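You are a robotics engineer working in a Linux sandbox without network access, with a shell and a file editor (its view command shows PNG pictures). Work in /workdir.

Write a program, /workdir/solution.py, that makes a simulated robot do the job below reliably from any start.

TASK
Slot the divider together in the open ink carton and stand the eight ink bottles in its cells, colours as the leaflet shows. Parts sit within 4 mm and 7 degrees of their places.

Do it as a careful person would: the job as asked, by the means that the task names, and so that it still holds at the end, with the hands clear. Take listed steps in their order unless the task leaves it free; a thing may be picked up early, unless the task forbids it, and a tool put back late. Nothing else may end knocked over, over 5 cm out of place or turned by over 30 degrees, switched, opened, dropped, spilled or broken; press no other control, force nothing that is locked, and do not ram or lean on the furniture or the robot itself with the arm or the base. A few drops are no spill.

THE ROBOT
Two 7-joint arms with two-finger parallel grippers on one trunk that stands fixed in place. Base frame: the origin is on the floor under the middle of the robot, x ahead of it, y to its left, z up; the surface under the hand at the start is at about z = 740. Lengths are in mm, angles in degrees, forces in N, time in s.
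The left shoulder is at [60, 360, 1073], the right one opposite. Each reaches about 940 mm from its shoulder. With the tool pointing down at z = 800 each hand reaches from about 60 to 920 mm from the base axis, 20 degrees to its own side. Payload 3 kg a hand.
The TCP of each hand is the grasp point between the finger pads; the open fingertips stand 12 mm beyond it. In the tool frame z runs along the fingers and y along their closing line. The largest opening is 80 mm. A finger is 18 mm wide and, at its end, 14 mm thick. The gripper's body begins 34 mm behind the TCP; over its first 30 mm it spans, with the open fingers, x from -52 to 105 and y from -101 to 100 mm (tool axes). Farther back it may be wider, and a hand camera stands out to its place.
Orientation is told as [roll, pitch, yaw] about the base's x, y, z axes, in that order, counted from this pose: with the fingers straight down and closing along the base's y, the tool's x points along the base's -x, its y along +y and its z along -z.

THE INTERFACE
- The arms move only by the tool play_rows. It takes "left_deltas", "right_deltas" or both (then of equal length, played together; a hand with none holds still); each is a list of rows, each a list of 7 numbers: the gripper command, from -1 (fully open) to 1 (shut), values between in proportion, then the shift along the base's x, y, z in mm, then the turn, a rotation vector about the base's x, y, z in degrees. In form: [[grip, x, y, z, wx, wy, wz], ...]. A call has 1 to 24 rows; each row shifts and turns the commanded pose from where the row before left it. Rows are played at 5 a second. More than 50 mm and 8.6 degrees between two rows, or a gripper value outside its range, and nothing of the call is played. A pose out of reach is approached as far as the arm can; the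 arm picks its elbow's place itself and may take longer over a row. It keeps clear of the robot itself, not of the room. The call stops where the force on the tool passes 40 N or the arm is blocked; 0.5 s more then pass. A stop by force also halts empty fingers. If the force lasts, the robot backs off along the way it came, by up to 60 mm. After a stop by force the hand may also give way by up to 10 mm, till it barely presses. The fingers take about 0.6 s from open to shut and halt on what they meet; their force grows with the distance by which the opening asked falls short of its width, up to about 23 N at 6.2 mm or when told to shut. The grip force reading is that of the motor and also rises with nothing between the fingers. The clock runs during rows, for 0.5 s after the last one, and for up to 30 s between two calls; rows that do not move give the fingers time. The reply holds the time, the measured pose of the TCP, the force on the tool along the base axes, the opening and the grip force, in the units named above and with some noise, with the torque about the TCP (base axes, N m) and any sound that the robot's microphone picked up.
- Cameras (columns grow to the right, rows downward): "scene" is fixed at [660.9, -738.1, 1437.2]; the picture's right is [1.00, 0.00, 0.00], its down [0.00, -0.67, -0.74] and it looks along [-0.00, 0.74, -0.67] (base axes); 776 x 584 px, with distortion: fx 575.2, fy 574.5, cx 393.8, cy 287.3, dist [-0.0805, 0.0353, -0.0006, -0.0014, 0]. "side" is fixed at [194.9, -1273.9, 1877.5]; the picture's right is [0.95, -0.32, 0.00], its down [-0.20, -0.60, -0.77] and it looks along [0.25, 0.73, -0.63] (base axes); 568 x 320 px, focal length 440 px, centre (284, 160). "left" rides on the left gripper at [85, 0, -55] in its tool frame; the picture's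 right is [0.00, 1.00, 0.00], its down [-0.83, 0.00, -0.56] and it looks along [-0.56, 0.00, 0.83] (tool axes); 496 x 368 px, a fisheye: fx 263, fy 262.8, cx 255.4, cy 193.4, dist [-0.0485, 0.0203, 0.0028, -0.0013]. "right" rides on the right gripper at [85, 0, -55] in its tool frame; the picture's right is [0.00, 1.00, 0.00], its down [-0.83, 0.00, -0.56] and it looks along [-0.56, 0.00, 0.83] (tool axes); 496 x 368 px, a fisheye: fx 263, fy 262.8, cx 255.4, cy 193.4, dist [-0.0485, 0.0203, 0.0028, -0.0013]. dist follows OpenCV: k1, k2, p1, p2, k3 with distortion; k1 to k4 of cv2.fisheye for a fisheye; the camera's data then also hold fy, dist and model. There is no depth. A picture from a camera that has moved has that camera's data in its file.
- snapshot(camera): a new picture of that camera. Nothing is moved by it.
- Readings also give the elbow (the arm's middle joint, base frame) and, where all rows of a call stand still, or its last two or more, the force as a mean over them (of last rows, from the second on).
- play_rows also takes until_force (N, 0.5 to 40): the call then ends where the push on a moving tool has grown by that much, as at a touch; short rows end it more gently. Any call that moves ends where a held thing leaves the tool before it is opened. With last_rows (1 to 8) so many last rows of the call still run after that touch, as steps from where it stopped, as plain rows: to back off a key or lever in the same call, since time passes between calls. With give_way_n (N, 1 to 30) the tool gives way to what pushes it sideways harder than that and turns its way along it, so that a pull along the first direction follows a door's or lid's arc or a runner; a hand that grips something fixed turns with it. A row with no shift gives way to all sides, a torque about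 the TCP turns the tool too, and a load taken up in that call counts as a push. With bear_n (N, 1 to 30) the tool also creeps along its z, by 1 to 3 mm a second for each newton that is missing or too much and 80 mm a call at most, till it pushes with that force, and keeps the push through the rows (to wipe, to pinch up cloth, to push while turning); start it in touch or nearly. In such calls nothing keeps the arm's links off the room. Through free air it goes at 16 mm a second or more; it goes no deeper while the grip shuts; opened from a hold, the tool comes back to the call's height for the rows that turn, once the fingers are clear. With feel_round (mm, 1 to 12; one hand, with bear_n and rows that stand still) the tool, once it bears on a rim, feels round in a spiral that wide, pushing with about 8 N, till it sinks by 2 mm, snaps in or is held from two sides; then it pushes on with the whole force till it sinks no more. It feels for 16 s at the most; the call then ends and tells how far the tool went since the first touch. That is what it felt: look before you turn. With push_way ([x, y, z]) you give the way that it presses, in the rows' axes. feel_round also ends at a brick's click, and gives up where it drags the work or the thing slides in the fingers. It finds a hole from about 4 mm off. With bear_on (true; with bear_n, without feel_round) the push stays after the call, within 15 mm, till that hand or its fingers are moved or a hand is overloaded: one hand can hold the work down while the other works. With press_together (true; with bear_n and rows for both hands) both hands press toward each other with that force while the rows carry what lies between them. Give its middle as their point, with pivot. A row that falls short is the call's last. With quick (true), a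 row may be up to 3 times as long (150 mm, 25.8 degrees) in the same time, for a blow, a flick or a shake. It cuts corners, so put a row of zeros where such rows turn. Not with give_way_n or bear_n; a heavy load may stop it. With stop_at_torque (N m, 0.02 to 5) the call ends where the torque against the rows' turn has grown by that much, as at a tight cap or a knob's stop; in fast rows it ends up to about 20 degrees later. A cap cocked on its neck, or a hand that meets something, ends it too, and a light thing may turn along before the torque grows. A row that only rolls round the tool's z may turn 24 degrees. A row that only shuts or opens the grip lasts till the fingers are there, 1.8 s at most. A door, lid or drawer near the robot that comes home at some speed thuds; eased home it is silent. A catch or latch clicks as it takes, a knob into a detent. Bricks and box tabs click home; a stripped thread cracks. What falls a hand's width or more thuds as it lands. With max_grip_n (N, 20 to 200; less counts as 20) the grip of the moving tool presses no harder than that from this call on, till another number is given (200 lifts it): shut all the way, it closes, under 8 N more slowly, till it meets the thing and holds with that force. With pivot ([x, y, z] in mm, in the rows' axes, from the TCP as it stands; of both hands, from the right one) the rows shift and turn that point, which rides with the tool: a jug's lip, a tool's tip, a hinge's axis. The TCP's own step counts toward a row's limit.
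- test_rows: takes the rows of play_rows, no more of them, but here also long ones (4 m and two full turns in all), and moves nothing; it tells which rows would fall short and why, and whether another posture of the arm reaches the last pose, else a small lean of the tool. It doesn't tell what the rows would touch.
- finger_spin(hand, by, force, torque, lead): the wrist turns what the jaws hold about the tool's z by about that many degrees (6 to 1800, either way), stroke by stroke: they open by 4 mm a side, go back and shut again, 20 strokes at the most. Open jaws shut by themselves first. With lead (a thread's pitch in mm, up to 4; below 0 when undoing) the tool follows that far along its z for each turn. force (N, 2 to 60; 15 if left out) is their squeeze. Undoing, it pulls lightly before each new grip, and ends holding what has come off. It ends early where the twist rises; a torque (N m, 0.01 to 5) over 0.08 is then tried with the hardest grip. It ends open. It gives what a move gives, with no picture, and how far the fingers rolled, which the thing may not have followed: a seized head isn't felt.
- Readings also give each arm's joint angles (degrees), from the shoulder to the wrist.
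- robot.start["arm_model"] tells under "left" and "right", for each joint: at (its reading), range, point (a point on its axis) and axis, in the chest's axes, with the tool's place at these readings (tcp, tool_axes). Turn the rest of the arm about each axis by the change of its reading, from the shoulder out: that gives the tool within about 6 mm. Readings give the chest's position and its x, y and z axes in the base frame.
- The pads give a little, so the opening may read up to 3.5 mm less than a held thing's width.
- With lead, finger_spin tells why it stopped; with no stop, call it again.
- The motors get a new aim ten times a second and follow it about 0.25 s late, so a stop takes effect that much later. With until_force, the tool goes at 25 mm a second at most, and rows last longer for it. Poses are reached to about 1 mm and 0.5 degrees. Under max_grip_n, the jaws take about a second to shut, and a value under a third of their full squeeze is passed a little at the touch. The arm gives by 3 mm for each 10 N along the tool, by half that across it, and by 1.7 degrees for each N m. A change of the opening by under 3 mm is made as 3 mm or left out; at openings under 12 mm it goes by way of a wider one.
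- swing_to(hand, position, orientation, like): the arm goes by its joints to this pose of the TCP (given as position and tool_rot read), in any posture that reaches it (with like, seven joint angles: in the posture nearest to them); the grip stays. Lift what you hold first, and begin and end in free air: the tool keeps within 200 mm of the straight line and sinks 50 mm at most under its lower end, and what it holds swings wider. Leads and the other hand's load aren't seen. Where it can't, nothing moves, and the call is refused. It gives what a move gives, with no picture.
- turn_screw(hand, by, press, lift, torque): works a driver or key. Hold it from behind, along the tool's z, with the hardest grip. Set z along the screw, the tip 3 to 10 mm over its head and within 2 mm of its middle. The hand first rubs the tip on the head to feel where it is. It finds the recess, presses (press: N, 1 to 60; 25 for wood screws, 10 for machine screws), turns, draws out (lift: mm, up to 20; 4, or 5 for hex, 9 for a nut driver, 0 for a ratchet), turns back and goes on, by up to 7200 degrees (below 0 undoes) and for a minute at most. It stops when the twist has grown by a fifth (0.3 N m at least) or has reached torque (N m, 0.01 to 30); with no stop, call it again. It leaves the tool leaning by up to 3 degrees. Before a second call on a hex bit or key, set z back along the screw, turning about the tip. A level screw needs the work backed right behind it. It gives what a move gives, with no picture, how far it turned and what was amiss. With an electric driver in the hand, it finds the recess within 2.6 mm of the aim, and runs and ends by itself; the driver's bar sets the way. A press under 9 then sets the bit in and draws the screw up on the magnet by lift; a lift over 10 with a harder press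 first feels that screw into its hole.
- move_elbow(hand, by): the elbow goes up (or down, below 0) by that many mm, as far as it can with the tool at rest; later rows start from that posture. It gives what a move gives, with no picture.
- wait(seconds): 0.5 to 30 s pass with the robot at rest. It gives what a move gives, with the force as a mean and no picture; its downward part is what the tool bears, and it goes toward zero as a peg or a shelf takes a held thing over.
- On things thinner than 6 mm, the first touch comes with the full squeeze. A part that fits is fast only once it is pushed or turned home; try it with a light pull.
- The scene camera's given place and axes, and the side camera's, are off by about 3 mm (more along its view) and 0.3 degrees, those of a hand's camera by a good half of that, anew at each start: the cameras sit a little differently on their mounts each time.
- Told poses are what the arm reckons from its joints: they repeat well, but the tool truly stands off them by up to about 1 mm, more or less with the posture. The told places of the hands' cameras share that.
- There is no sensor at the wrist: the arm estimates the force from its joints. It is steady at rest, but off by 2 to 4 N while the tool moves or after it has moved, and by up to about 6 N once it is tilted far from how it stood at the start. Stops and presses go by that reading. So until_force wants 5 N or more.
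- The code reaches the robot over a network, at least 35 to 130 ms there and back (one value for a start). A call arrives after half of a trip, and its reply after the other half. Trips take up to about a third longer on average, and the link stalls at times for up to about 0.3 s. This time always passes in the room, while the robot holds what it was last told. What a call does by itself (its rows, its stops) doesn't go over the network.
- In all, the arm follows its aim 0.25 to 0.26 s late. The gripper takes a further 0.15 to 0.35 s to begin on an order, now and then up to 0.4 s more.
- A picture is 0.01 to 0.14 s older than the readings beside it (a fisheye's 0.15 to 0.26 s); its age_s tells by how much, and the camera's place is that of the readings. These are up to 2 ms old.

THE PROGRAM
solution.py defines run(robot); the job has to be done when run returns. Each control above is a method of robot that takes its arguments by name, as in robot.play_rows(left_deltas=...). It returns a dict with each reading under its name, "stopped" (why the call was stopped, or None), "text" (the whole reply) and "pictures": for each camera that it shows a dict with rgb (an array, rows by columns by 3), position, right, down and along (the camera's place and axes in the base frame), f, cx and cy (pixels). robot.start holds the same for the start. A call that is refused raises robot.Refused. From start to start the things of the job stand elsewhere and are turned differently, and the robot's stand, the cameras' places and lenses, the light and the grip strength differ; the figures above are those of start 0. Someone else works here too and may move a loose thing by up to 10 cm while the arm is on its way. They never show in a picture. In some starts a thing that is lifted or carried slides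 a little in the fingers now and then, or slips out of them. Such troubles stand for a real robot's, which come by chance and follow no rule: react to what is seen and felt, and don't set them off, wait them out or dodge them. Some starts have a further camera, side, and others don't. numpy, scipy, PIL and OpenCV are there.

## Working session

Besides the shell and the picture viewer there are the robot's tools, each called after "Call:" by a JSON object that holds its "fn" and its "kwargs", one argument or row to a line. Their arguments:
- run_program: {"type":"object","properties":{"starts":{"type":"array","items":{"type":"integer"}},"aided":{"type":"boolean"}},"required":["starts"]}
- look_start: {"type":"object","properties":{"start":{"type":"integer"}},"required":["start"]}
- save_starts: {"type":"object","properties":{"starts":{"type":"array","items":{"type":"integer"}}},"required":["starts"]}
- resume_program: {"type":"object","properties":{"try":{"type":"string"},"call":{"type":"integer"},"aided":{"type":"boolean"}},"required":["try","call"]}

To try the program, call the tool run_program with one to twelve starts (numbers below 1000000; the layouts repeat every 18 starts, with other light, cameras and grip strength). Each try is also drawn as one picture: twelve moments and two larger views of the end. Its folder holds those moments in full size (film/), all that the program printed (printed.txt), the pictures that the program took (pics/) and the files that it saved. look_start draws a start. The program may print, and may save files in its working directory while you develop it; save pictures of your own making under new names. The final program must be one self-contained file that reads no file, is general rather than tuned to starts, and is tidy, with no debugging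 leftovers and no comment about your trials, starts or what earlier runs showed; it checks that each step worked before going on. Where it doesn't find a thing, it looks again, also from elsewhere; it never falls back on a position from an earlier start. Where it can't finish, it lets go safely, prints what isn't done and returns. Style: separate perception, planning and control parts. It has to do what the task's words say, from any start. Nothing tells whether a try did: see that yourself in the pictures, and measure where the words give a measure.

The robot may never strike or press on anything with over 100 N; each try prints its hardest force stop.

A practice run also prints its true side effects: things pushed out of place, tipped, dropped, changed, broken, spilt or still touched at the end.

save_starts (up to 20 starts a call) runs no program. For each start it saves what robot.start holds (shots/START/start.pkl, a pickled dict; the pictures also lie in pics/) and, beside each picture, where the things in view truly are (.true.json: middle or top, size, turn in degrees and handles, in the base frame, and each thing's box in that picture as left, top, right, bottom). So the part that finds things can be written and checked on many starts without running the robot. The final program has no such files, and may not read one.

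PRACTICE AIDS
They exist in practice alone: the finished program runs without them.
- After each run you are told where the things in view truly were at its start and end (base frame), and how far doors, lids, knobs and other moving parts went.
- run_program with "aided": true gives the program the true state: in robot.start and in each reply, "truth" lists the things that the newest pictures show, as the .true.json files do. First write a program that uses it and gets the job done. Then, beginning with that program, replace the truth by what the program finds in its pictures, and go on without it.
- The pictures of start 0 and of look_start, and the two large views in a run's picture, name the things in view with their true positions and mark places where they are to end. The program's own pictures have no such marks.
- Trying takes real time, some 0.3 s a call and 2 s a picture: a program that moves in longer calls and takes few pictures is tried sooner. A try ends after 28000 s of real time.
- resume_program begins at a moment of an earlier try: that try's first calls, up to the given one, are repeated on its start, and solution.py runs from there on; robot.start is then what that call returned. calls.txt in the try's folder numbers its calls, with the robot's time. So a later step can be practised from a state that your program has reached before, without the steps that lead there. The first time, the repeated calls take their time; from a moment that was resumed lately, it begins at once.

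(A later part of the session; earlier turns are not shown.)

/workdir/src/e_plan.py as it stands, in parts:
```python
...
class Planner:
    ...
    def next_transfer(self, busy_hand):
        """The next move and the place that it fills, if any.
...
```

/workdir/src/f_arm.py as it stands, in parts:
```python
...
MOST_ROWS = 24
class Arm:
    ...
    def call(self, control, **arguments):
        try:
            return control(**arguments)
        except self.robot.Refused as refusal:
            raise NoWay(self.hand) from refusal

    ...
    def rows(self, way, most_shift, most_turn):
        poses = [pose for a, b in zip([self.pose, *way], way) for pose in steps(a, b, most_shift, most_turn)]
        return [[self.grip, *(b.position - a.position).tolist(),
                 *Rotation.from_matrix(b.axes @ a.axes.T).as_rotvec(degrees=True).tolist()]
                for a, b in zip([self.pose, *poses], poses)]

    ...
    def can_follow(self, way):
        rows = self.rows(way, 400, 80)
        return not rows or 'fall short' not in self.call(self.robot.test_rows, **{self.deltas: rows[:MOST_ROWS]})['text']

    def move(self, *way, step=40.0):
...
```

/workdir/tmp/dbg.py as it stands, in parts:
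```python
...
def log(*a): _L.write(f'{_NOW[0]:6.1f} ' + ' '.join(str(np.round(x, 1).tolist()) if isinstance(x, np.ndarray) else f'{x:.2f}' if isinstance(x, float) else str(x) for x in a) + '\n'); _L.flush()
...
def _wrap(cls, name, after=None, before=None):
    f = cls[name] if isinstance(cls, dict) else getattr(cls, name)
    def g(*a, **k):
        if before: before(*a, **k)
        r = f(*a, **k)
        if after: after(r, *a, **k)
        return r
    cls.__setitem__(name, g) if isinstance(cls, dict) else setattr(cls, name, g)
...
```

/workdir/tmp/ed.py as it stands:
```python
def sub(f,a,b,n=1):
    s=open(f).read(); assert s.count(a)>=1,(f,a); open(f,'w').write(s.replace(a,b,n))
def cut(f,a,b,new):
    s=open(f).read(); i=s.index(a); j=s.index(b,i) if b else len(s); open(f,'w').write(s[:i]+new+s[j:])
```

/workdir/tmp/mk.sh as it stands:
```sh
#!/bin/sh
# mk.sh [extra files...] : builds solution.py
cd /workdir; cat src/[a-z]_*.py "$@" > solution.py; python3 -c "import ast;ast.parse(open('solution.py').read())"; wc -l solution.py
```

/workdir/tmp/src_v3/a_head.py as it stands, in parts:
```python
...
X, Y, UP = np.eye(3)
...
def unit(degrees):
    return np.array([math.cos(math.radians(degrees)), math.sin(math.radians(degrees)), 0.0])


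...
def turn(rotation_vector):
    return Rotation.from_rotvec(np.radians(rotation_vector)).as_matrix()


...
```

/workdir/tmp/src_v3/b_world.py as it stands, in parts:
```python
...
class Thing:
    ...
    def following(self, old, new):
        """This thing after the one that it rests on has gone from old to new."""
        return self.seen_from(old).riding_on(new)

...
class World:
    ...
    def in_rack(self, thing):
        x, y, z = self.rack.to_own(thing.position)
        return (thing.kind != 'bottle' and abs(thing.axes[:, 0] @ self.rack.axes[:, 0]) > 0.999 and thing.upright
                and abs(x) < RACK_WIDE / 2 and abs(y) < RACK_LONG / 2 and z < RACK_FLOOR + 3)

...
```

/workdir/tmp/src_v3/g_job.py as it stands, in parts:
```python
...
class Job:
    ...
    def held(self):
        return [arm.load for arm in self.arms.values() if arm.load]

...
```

```bash
cd /workdir; PYTHONPATH=tmp python3 - <<'E'
from ed import *
sub('src/f_arm.py', """        rows = self.rows(way, 400, 80)
        return not rows or 'fall short' not in self.call(self.robot.test_rows, **{self.deltas: rows[:MOST_ROWS]})['text']
""", """        rows = self.rows(way, 400, 80)[:MOST_ROWS]
        return not rows or 'fall short' not in self.call(self.robot.test_rows, **{self.deltas: rows})['text']
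""")
E
cat > tmp/x8.py <<'E'

def _setup(robot):
    """Stands in for a thing moved by someone else: the belief is shifted instead of the thing."""
    _CAP['time'] = 1300
    rng = np.random.default_rng(int(abs(robot.start['left_position'][0] * 100 + robot.start['right_position'][1] * 7)))
    plan = {int(rng.choice([0, 1])): 'rack', int(rng.choice([2, 3])): 'carton', int(rng.choice([4, 5])): 'bottle', int(rng.choice([7, 8, 9])): 'carton'}
    log('plan', plan)
    def displaced(t):
        by = rng.choice([12, 20, 40, 70, 100]) * unit(rng.uniform(0, 360)); dy = rng.uniform(-12, 12)
        log('MOVED belief of', t.name, by, dy)
        return replace(t, position=t.position + by, axes=turn(dy * UP) @ t.axes)
    def before(s):
        w = s.world
        if s.held(): return
        what = plan.pop(sum(p.filled for p in w.places), None)
        if what == 'rack':
            new = displaced(w.rack); w.loose = [p.following(w.rack, new) if w.in_rack(p) else p for p in w.loose]; w.rack = new
        if what == 'carton': w.carton = displaced(w.carton)
        if what == 'bottle':
            t = s.planner.next_transfer(s.arm.hand)[0].thing
            w.loose = [displaced(t) if p is t else p for p in w.loose if p is t or p.colour != t.colour]
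    _wrap(Job, 'advance', before=before)
E
tmp/mk.sh tmp/dbg.py tmp/x8.py
```

```text
2090 solution.py
```

Call:
{"fn": "run_program", "kwargs": {
  "starts": [1,4,8,14],
  "aided": true
}}

```text
start 1: the program ran to its end; ended at 584 s after 448 calls; force stops 0; side effects: none; picture: runs/036_start1/film.png
truly, at the start (base frame, mm): open ink carton middle [473.0, -111.0, 767.0], turned 48.0 degrees; long divider strip middle [763.0, 183.0, 772.0], turned -51.0 degrees; short divider strip middle [646.0, 89.0, 772.0], turned -51.0 degrees; short divider strip middle [685.0, 120.0, 772.0], turned -51.0 degrees; short divider strip middle [724.0, 152.0, 772.0], turned -51.0 degrees; black stencil ink bottle middle [769.0, -101.0, 783.0], turned -67.0 degrees; black stencil ink bottle middle [689.0, -394.0, 783.0], turned -158.0 degrees; blue stencil ink bottle middle [638.0, -245.0, 783.0], turned -8.0 degrees; blue stencil ink bottle middle [745.0, -183.0, 783.0], turned 90.0 degrees; red stencil ink bottle middle [650.0, -31.0, 783.0], turned -136.0 degrees; red stencil ink bottle middle [625.0, -105.0, 783.0], turned -161.0 degrees; green stencil ink bottle middle [622.0, -399.0, 783.0], turned -37.0 degrees; green stencil ink bottle middle [671.0, -178.0, 783.0], turned 25.0 degrees; strip rack middle [705.0, 136.0, 751.0], turned -51.0 degrees; ink pack leaflet middle [963.0, -143.0, 873.0], turned -92.0 degrees
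truly, at the end (base frame, mm): open ink carton middle [473.0, -115.0, 767.0], turned 48.0 degrees; long divider strip middle [473.0, -115.0, 768.0], turned -132.0 degrees; short divider strip middle [473.0, -115.0, 768.0], turned -42.0 degrees; short divider strip middle [500.0, -85.0, 768.0], turned -41.0 degrees; short divider strip middle [446.0, -145.0, 768.0], turned -42.0 degrees; black stencil ink bottle middle [471.0, -87.0, 787.0], turned 12.0 degrees; black stencil ink bottle middle [448.0, -172.0, 787.0], turned -125.0 degrees; blue stencil ink bottle middle [498.0, -57.0, 787.0], turned -65.0 degrees; blue stencil ink bottle middle [475.0, -143.0, 787.0], turned 110.0 degrees; red stencil ink bottle middle [501.0, -114.0, 787.0], turned -134.0 degrees; red stencil ink bottle middle [418.0, -146.0, 787.0], turned -98.0 degrees; green stencil ink bottle middle [445.0, -117.0, 787.0], turned -34.0 degrees; green stencil ink bottle middle [527.0, -83.0, 787.0], turned 44.0 degrees
cannot see the rack where it was
cannot see the red bottle where it was
cannot see the carton where it was
done

start 4: the program ran to its end; ended at 735 s after 510 calls; force stops 0; side effects: none; picture: runs/036_start4/film.png
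truly, at the start (base frame, mm): open ink carton middle [719.0, 61.0, 767.0], turned 86.0 degrees; long divider strip middle [599.0, 218.0, 772.0], turned -93.0 degrees; short divider strip middle [450.0, 225.0, 772.0], turned -93.0 degrees; short divider strip middle [499.0, 222.0, 772.0], turned -93.0 degrees; short divider strip middle [549.0, 220.0, 772.0], turned -93.0 degrees; black stencil ink bottle middle [478.0, -72.0, 783.0], turned 38.0 degrees; black stencil ink bottle middle [625.0, -147.0, 783.0], turned -1.0 degrees; blue stencil ink bottle middle [593.0, -270.0, 783.0], turned -79.0 degrees; blue stencil ink bottle middle [802.0, -373.0, 783.0], turned 150.0 degrees; red stencil ink bottle middle [627.0, -44.0, 783.0], turned 3.0 degrees; red stencil ink bottle middle [708.0, -292.0, 783.0], turned -34.0 degrees; green stencil ink bottle middle [538.0, -516.0, 783.0], turned 111.0 degrees; green stencil ink bottle middle [422.0, -255.0, 783.0], turned -80.0 degrees; strip rack middle [524.0, 221.0, 751.0], turned -93.0 degrees; ink pack leaflet middle [908.0, -3.0, 873.0], turned -90.0 degrees
truly, at the end (base frame, mm): open ink carton middle [719.0, 56.0, 767.0], turned 86.0 degrees; long divider strip middle [720.0, 56.0, 768.0], turned -94.0 degrees; short divider strip middle [720.0, 55.0, 768.0], turned -4.0 degrees; short divider strip middle [722.0, 96.0, 768.0], turned -4.0 degrees; short divider strip middle [717.0, 15.0, 768.0], turned -4.0 degrees; black stencil ink bottle middle [735.0, -5.0, 787.0], turned 82.0 degrees; black stencil ink bottle middle [701.0, 77.0, 787.0], turned -64.0 degrees; blue stencil ink bottle middle [703.0, 118.0, 787.0], turned -99.0 degrees; blue stencil ink bottle middle [738.0, 36.0, 787.0], turned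 -139.0 degrees; red stencil ink bottle middle [740.0, 74.0, 787.0], turned -45.0 degrees; red stencil ink bottle middle [697.0, -2.0, 787.0], turned 7.0 degrees; green stencil ink bottle middle [698.0, 38.0, 787.0], turned 166.0 degrees; green stencil ink bottle middle [743.0, 115.0, 787.0], turned -38.0 degrees
cannot see the rack where it was
cannot see the red bottle where it was
cannot see the carton where it was
the black bottle slipped out of the left hand
done

start 8: the program ran to its end; ended at 689 s after 515 calls; force stops 0; side effects: none; picture: runs/036_start8/film.png
truly, at the start (base frame, mm): open ink carton middle [565.0, 44.0, 767.0], turned -113.0 degrees; long divider strip middle [589.0, 236.0, 772.0], turned -85.0 degrees; short divider strip middle [440.0, 224.0, 772.0], turned -85.0 degrees; short divider strip middle [490.0, 228.0, 772.0], turned -85.0 degrees; short divider strip middle [539.0, 232.0, 772.0], turned -85.0 degrees; black stencil ink bottle middle [748.0, -420.0, 783.0], turned -7.0 degrees; black stencil ink bottle middle [483.0, -136.0, 783.0], turned 102.0 degrees; blue stencil ink bottle middle [603.0, -477.0, 783.0], turned 73.0 degrees; blue stencil ink bottle middle [566.0, -107.0, 783.0], turned 101.0 degrees; red stencil ink bottle middle [643.0, -224.0, 783.0], turned 92.0 degrees; red stencil ink bottle middle [724.0, -351.0, 783.0], turned -70.0 degrees; green stencil ink bottle middle [373.0, -189.0, 783.0], turned -88.0 degrees; green stencil ink bottle middle [583.0, -231.0, 783.0], turned 16.0 degrees; strip rack middle [514.0, 230.0, 751.0], turned -85.0 degrees
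truly, at the end (base frame, mm): open ink carton middle [567.0, 44.0, 767.0], turned -113.0 degrees; long divider strip middle [567.0, 44.0, 768.0], turned -113.0 degrees; short divider strip middle [567.0, 44.0, 768.0], turned -23.0 degrees; short divider strip middle [583.0, 81.0, 768.0], turned -23.0 degrees; short divider strip middle [552.0, 7.0, 768.0], turned -25.0 degrees; black stencil ink bottle middle [557.0, 70.0, 787.0], turned 14.0 degrees; black stencil ink bottle middle [563.0, -19.0, 787.0], turned 124.0 degrees; blue stencil ink bottle middle [577.0, 17.0, 787.0], turned 140.0 degrees; blue stencil ink bottle middle [571.0, 107.0, 787.0], turned 94.0 degrees; red stencil ink bottle middle [526.0, -4.0, 787.0], turned 101.0 degrees; red stencil ink bottle middle [593.0, 55.0, 787.0], turned -27.0 degrees; green stencil ink bottle middle [541.0, 33.0, 787.0], turned -96.0 degrees; green stencil ink bottle middle [609.0, 91.0, 787.0], turned 38.0 degrees
cannot see the rack where it was
cannot see the carton where it was
cannot see the carton where it was
done

start 14: the program ran to its end; ended at 578 s after 415 calls; force stops 0; side effects: none; picture: runs/036_start14/film.png
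truly, at the start (base frame, mm): open ink carton middle [645.0, -46.0, 767.0], turned -6.0 degrees; long divider strip middle [589.0, 166.0, 772.0], turned -123.0 degrees; short divider strip middle [463.0, 247.0, 772.0], turned -123.0 degrees; short divider strip middle [505.0, 220.0, 772.0], turned -123.0 degrees; short divider strip middle [547.0, 193.0, 772.0], turned -123.0 degrees; black stencil ink bottle middle [515.0, 42.0, 783.0], turned -95.0 degrees; black stencil ink bottle middle [675.0, -430.0, 783.0], turned -65.0 degrees; blue stencil ink bottle middle [900.0, -301.0, 783.0], turned -110.0 degrees; blue stencil ink bottle middle [592.0, -264.0, 783.0], turned 135.0 degrees; red stencil ink bottle middle [653.0, -528.0, 783.0], turned 12.0 degrees; red stencil ink bottle middle [703.0, -195.0, 783.0], turned 61.0 degrees; green stencil ink bottle middle [577.0, -392.0, 783.0], turned 121.0 degrees; green stencil ink bottle middle [843.0, -414.0, 783.0], turned -100.0 degrees; ink pack leaflet middle [895.0, -31.0, 873.0], turned -91.0 degrees; strip rack middle [526.0, 207.0, 751.0], turned -123.0 degrees
truly, at the end (base frame, mm): open ink carton middle [641.0, -45.0, 767.0], turned -5.0 degrees; long divider strip middle [641.0, -45.0, 768.0], turned 175.0 degrees; short divider strip middle [641.0, -45.0, 768.0], turned 84.0 degrees; short divider strip middle [601.0, -41.0, 768.0], turned 84.0 degrees; short divider strip middle [681.0, -49.0, 768.0], turned 84.0 degrees; black stencil ink bottle middle [702.0, -30.0, 787.0], turned -86.0 degrees; black stencil ink bottle middle [619.0, -62.0, 787.0], turned -26.0 degrees; blue stencil ink bottle middle [580.0, -59.0, 787.0], turned -85.0 degrees; blue stencil ink bottle middle [663.0, -26.0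, 787.0], turned 129.0 degrees; red stencil ink bottle middle [699.0, -69.0, 787.0], turned 157.0 degrees; red stencil ink bottle middle [623.0, -23.0, 787.0], turned 56.0 degrees; green stencil ink bottle middle [584.0, -19.0, 787.0], turned 161.0 degrees; green stencil ink bottle middle [659.0, -65.0, 787.0], turned -62.0 degrees
cannot see the green bottle where it was
cannot see the carton where it was
done
```

```bash
cd /workdir; ls runs/036_start1; cat tmp/chk.py; python3 tmp/chk.py 036; for s in 1 4 8 14; do echo == $s; grep -E "MOVED|FAIL|PRINT|aside|END|lower False" runs/036_start$s/log.txt | grep -v "held .* FAIL" | cut -c1-150; done
```

```text
calls.txt
film
film.png
log.txt
meta.json
pics
printed.txt
solution.py
"""final errors of aided runs: python3 tmp/chk.py 012"""
import sys,json,glob,numpy as np
def check(T):
    c=[t for t in T if 'carton' in t['name']][0]; a=np.radians(c['yaw']); R=np.array([[np.cos(a),-np.sin(a)],[np.sin(a),np.cos(a)]])
    ds=[];db=[];ya=[];cells={}
    for t in T:
        p=(np.array(t['centre'][:2])-c['centre'][:2])@R; n=t['name']
        if 'divider' in n:
            q=np.array([0 if 'long' in n else np.clip(round(p[0]/40),-1,1)*40,0]); ds.append(np.linalg.norm([*(p-q),t['centre'][2]-768])); ya.append(max(abs((t['yaw']-c['yaw']-90*('short' in n)+90)%180-90),t.get('tilt',0)))
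        elif 'bottle' in n:
            i,j=int(np.clip(p[0]//40+2,0,3)),int(p[1]<0); cells[j,i]=n[:3].replace('bla','K')[0].upper(); db.append(np.linalg.norm([p[0]-(i-1.5)*40,p[1]-(20-40*j),t['centre'][2]-787])); ya.append(t.get('tilt',0))
    pat=''.join(cells.get((j,i),'-') for j in (0,1) for i in range(4))
    ok=len(ds)==4 and len(db)==8 and max(ds+db)<4 and max(ya)<7 and pat in('GRBKBKGR','RGKBKBRG')
    return f"{'OK ' if ok else 'BAD'} strips {max(ds or [99]):.1f} bottles {max(db or [99]):.1f} angle {max(ya or [99]):.0f} {pat}"
if __name__=='__main__':
    for d in sorted(glob.glob(f'/workdir/runs/{sys.argv[1]}_*')):
        m=json.load(open(d+'/meta.json'))
        x=[x for x in m if any('carton' in t['name'] for t in x['truth'] or [])][-1]
        print(d.split('/')[-1],check(x['truth']))
036_start1 OK  strips 0.4 bottles 1.3 angle 1 RGKBKBRG
036_start14 OK  strips 0.5 bottles 1.7 angle 1 GRBKBKGR
036_start4 OK  strips 1.4 bottles 2.2 angle 0 RGKBKBRG
036_start8 OK  strips 0.7 bottles 1.0 angle 2 GRBKBKGR
== 1
  38.0 MOVED belief of rack [36.6, -59.7, 0.0] -7.03
  42.6   track rack 0.24 FAIL [742, 75, 739] y122 p0 r0 err [36.5, -61.4, 12.0] tilt 0
  42.6 PRINT cannot see the rack where it was
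 205.7 MOVED belief of carton [5.6, -10.6, 0.0] -10.62
 281.9 MOVED belief of red bottle [-38.6, 10.3, 0.0] -4.33
 283.8   track red bottle 0.07 FAIL [611, -23, 739] y-4 p0 r0 err [-38.6, 8.0, -1.0] tilt 0
 283.8 PRINT cannot see the red bottle where it was
 415.9 MOVED belief of carton [13.2, 37.8, 0.0] -8.75
 434.1   track carton 0.25 FAIL [486, -78, 740] y-140 p0 r0 err [13.0, 36.8, -2.9] tilt 0
 434.1 PRINT cannot see the carton where it was
 461.9   aside [480, 40, 739] y0 p0 r0 True
 583.5 PRINT done
 583.5 END real 499.87 cpu 32.84
== 4
  77.5 MOVED belief of rack [-17.8, -9.2, 0.0] 8.85
  83.0   track rack 0.34 FAIL [504, 211, 739] y96 p0 r0 err [-18.5, -9.7, 12.0] tilt 0
  83.0 PRINT cannot see the rack where it was
 178.9 MOVED belief of carton [-5.6, -19.2, 0.0] -4.71
 293.7 MOVED belief of red bottle [-52.0, 46.9, 0.0] -3.67
 296.9   track red bottle 0.11 FAIL [574, 2, 739] y-4 p0 r0 err [-53.3, 46.2, -1.0] tilt 0
 296.9 PRINT cannot see the red bottle where it was
 448.4 MOVED belief of carton [-9.5, 17.6, 0.0] 3.77
 463.0   track carton 0.26 FAIL [709, 74, 739] y-90 p0 r0 err [-10.0, 18.0, -3.8] tilt 0
 463.0 PRINT cannot see the carton where it was
 493.9   aside [480, 8, 739] y0 p0 r0 True
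 542.3 PRINT the black bottle slipped out of the left hand
 584.5   aside [480, 8, 739] y0 p0 r0 True
 735.4 PRINT done
 735.4 END real 603.29 cpu 41.66
== 8
  66.9 MOVED belief of rack [34.7, 19.9, 0.0] 2.64
  71.7   track rack 0.16 FAIL [548, 247, 739] y97 p0 r0 err [33.9, 17.2, 12.0] tilt 0
  71.7 PRINT cannot see the rack where it was
 209.2 MOVED belief of carton [63.7, 77.1, 0.0] -1.63
 226.4   track carton 0.10 FAIL [629, 118, 739] y-115 p0 r0 err [63.2, 74.6, -4.2] tilt 0
 226.4 PRINT cannot see the carton where it was
 257.1   aside [589, 234, 747] y95 p0 r0 True
 387.8 MOVED belief of red bottle [-10.4, 6.0, 0.0] 7.56
 472.9 MOVED belief of carton [-7.7, -39.3, 0.0] -7.24
 489.9   track carton 0.48 FAIL [559, 5, 739] y-120 p0 r0 err [-7.6, -39.3, -4.1] tilt 0
 489.9 PRINT cannot see the carton where it was
 519.2   aside [416, 8, 739] y0 p0 r0 True
 689.3 PRINT done
 689.3 END real 588.55 cpu 38.85
== 14
  39.4 MOVED belief of rack [7.4, 9.4, 0.0] -5.47
 123.8 MOVED belief of carton [-9.9, 6.8, 0.0] -7.86
 217.9 MOVED belief of green bottle [-10.7, -38.5, 0.0] 3.40
 225.2   track green bottle 0.15 FAIL [566, -430, 739] y3 p0 r0 err [-10.9, -37.7, -1.0] tilt 0
 225.2 PRINT cannot see the green bottle where it was
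 334.8 MOVED belief of carton [96.5, 26.2, 0.0] 0.08
 351.4   track carton 0.08 FAIL [738, -18, 739] y-6 p0 r0 err [96.7, 27.1, -4.0] tilt 0
 351.4 PRINT cannot see the carton where it was
 382.2   aside [448, -24, 739] y0 p0 r0 True
 578.0 PRINT done
 578.0 END real 482.27 cpu 29.01
```

```bash
cd /workdir; for s in 1 4 14; do echo == $s; grep -v "  pic " runs/036_start$s/log.txt | grep -m1 -A12 "MOVED belief of carton" | cut -c1-150; done; echo; grep -v "  pic " runs/036_start14/log.txt | grep -m1 -A5 "MOVED belief of rack" | cut -c1-150;  grep -v "  pic " runs/036_start8/log.txt | grep -m1 -A8 "MOVED belief of red" | cut -c1-150
```

```text
== 1
 205.7 MOVED belief of carton [5.6, -10.6, 0.0] -10.62
 205.7 TAKE short strip left cost 1 [724, 149, 792] y-51 p0 r0 -> [445, -152, 804] y-53 p0 r0
 209.1   track rack 0.64 [-0.2, 0.2, 0.0] -0.03 err [0.4, -1.9, 12.0] tilt 0
 216.8   grasped 2.50
 221.7   track carton 0.47 [-4.7, 9.3, -0.4] 8.90 err [1.5, -3.9, -4.4] tilt 0
 223.6   track carton 0.83 [-0.7, 1.2, 0.5] 1.81 err [0.9, -2.7, -4.0] tilt 0
 227.5   lower True [0.0, -0.2, 0.1]
 237.7   touch 6 [0.3, 0.2, 7.8]
 242.4   track carton 0.83 [0.8, 0.8, -0.1] 0.32 err [-0.4, -1.9, -4.1] tilt 0
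 246.0   track carton 0.83 [0.5, -0.4, -1.0] 0.04 err [0.1, -2.3, -5.0] tilt 0
 246.0   seated short strip True 0.71 [-0.3, -0.0, 0.0] err [0.6, -1.9, -2.0] tilt 0
 246.0 TAKE green bottle right cost 2 [672, -180, 818] y15 p0 r0 -> [528, -86, 821] y33 p0 r0
 254.5   track green bottle 0.55 [0.9, 1.5, 0.0] 0.01 err [1.5, -0.5, -1.0] tilt 0
== 4
 178.9 MOVED belief of carton [-5.6, -19.2, 0.0] -4.71
 178.9 TAKE short strip left cost 2 [496, 222, 792] y-92 p0 r0 -> [717, 79, 805] y-8 p0 r0
 184.6   track rack 0.60 [-0.3, 0.0, 0.0] -0.08 err [-1.2, -0.2, 12.0] tilt 0
 191.1   grasped 2.50
 196.5   track carton 0.60 [5.4, 10.8, 1.0] 4.89 err [-1.0, -8.9, -2.5] tilt 0
 198.3   track carton 0.83 [0.3, 8.5, -0.7] -0.00 err [-0.7, -0.4, -3.3] tilt 0
 205.5   lower True [0.1, -1.1, 0.4]
 215.9   touch 6 [0.2, -0.7, 7.8]
 221.5   track carton 0.78 [-0.4, -1.5, 0.2] -0.01 err [-2.1, 0.0, -3.0] tilt 0
 225.3   track carton 0.81 [0.6, -0.2, -0.1] -0.15 err [-1.5, -0.2, -3.2] tilt 0
 225.3   seated short strip True 0.63 [0.5, 0.0, 0.0] err [-1.0, -0.7, -0.2] tilt 0
 225.3 TAKE short strip left cost 2 [546, 220, 792] y-92 p0 r0 -> [715, 17, 805] y-4 p0 r0
 230.9   track rack 0.64 [-0.3, -0.4, 0.0] -0.05 err [-1.5, -0.6, 12.0] tilt 0
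== 14
 123.8 MOVED belief of carton [-9.9, 6.8, 0.0] -7.86
 123.8 TAKE short strip left cost 3 [506, 222, 792] y57 p0 r0 -> [592, -28, 804] y-104 p0 r0
 128.7   track rack 0.65 [-0.4, -0.6, 0.0] 0.14 err [0.2, 1.0, 12.0] tilt 0
 137.4   grasped 2.20
 144.6   track carton 0.48 [10.3, -4.0, 0.3] 6.12 err [-0.5, 3.6, -4.5] tilt 0
 146.3   track carton 0.85 [0.5, -2.6, -0.3] 1.78 err [-0.1, 1.1, -4.8] tilt 0
 151.2   lower True [0.6, -0.3, 0.4]
 161.2   touch 6 [0.5, -0.3, 7.9]
 168.2   track carton 0.81 [2.7, 0.6, -0.0] -0.15 err [0.6, 1.6, -4.8] tilt 0
 171.7   track carton 0.81 [-1.1, -0.1, -0.7] 0.34 err [-0.4, 1.6, -5.5] tilt 0
 171.7   seated short strip True 0.64 [0.5, 0.0, 0.0] err [0.2, 2.3, -2.5] tilt 0
 171.7 TAKE short strip left cost 3 [547, 194, 792] y57 p0 r0 -> [683, -47, 803] y-95 p0 r0
 176.4   track rack 0.65 [0.1, -0.1, 0.0] -0.05 err [0.2, 1.9, 12.0] tilt 0

  39.4 MOVED belief of rack [7.4, 9.4, 0.0] -5.47
  39.4 TAKE long strip left cost 4 [592, 171, 792] y52 p0 r0 -> [645, -46, 788] y-6 p0 r0
  47.6   track rack 0.54 [-7.0, -8.9, 0.0] 5.67 err [0.3, 1.7, 12.0] tilt 0
  54.6   grasped 2.60
  59.2   track carton 0.81 [0.1, 0.7, -1.0] 0.08 err [-0.1, 0.4, -5.0] tilt 0
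  61.0   track carton 0.79 [0.4, 0.3, 0.3] -0.04 err [0.3, 0.7, -4.6] tilt 0
 387.8 MOVED belief of red bottle [-10.4, 6.0, 0.0] 7.56
 387.8 TAKE red bottle right cost 0 [714, -347, 818] y8 p0 r0 -> [593, 55, 823] y52 p0 r0
 391.5   track red bottle 0.77 [10.1, -4.8, 0.0] 0.00 err [-0.1, -0.6, -1.0] tilt 0
 397.0   grasped 22.60
 402.4   held red bottle 0.70 [-0.2, -0.1, 0.5] 1.34 err [0.6, 0.4, -1.4] tilt 0
 402.4   track carton 0.93 [0.4, -0.5, -0.6] -0.14 err [0.3, -0.6, -3.7] tilt 0
 404.1   held red bottle 0.73 [0.0, -0.0, 0.0] 0.00 err [0.9, 0.8, -1.0] tilt 1
 404.1   track carton 0.89 [-0.4, 0.4, -0.2] 0.04 err [-0.1, -0.2, -4.0] tilt 0
 412.6   touch 6 [0.1, 0.7, 3.8]
```

```bash
cd /workdir; tmp/mk.sh; awk 'length>120' solution.py | wc -l; grep -c "open(" solution.py; grep -n "import" solution.py; cp solution.py tmp/final_v1.py
```

```text
1979 solution.py
0
0
6:import itertools
7:import math
8:from collections import Counter
9:from dataclasses import dataclass, replace
10:from functools import cached_property, lru_cache
12:import cv2
13:import numpy as np
14:from scipy import ndimage
15:from scipy.spatial.transform import Rotation
```

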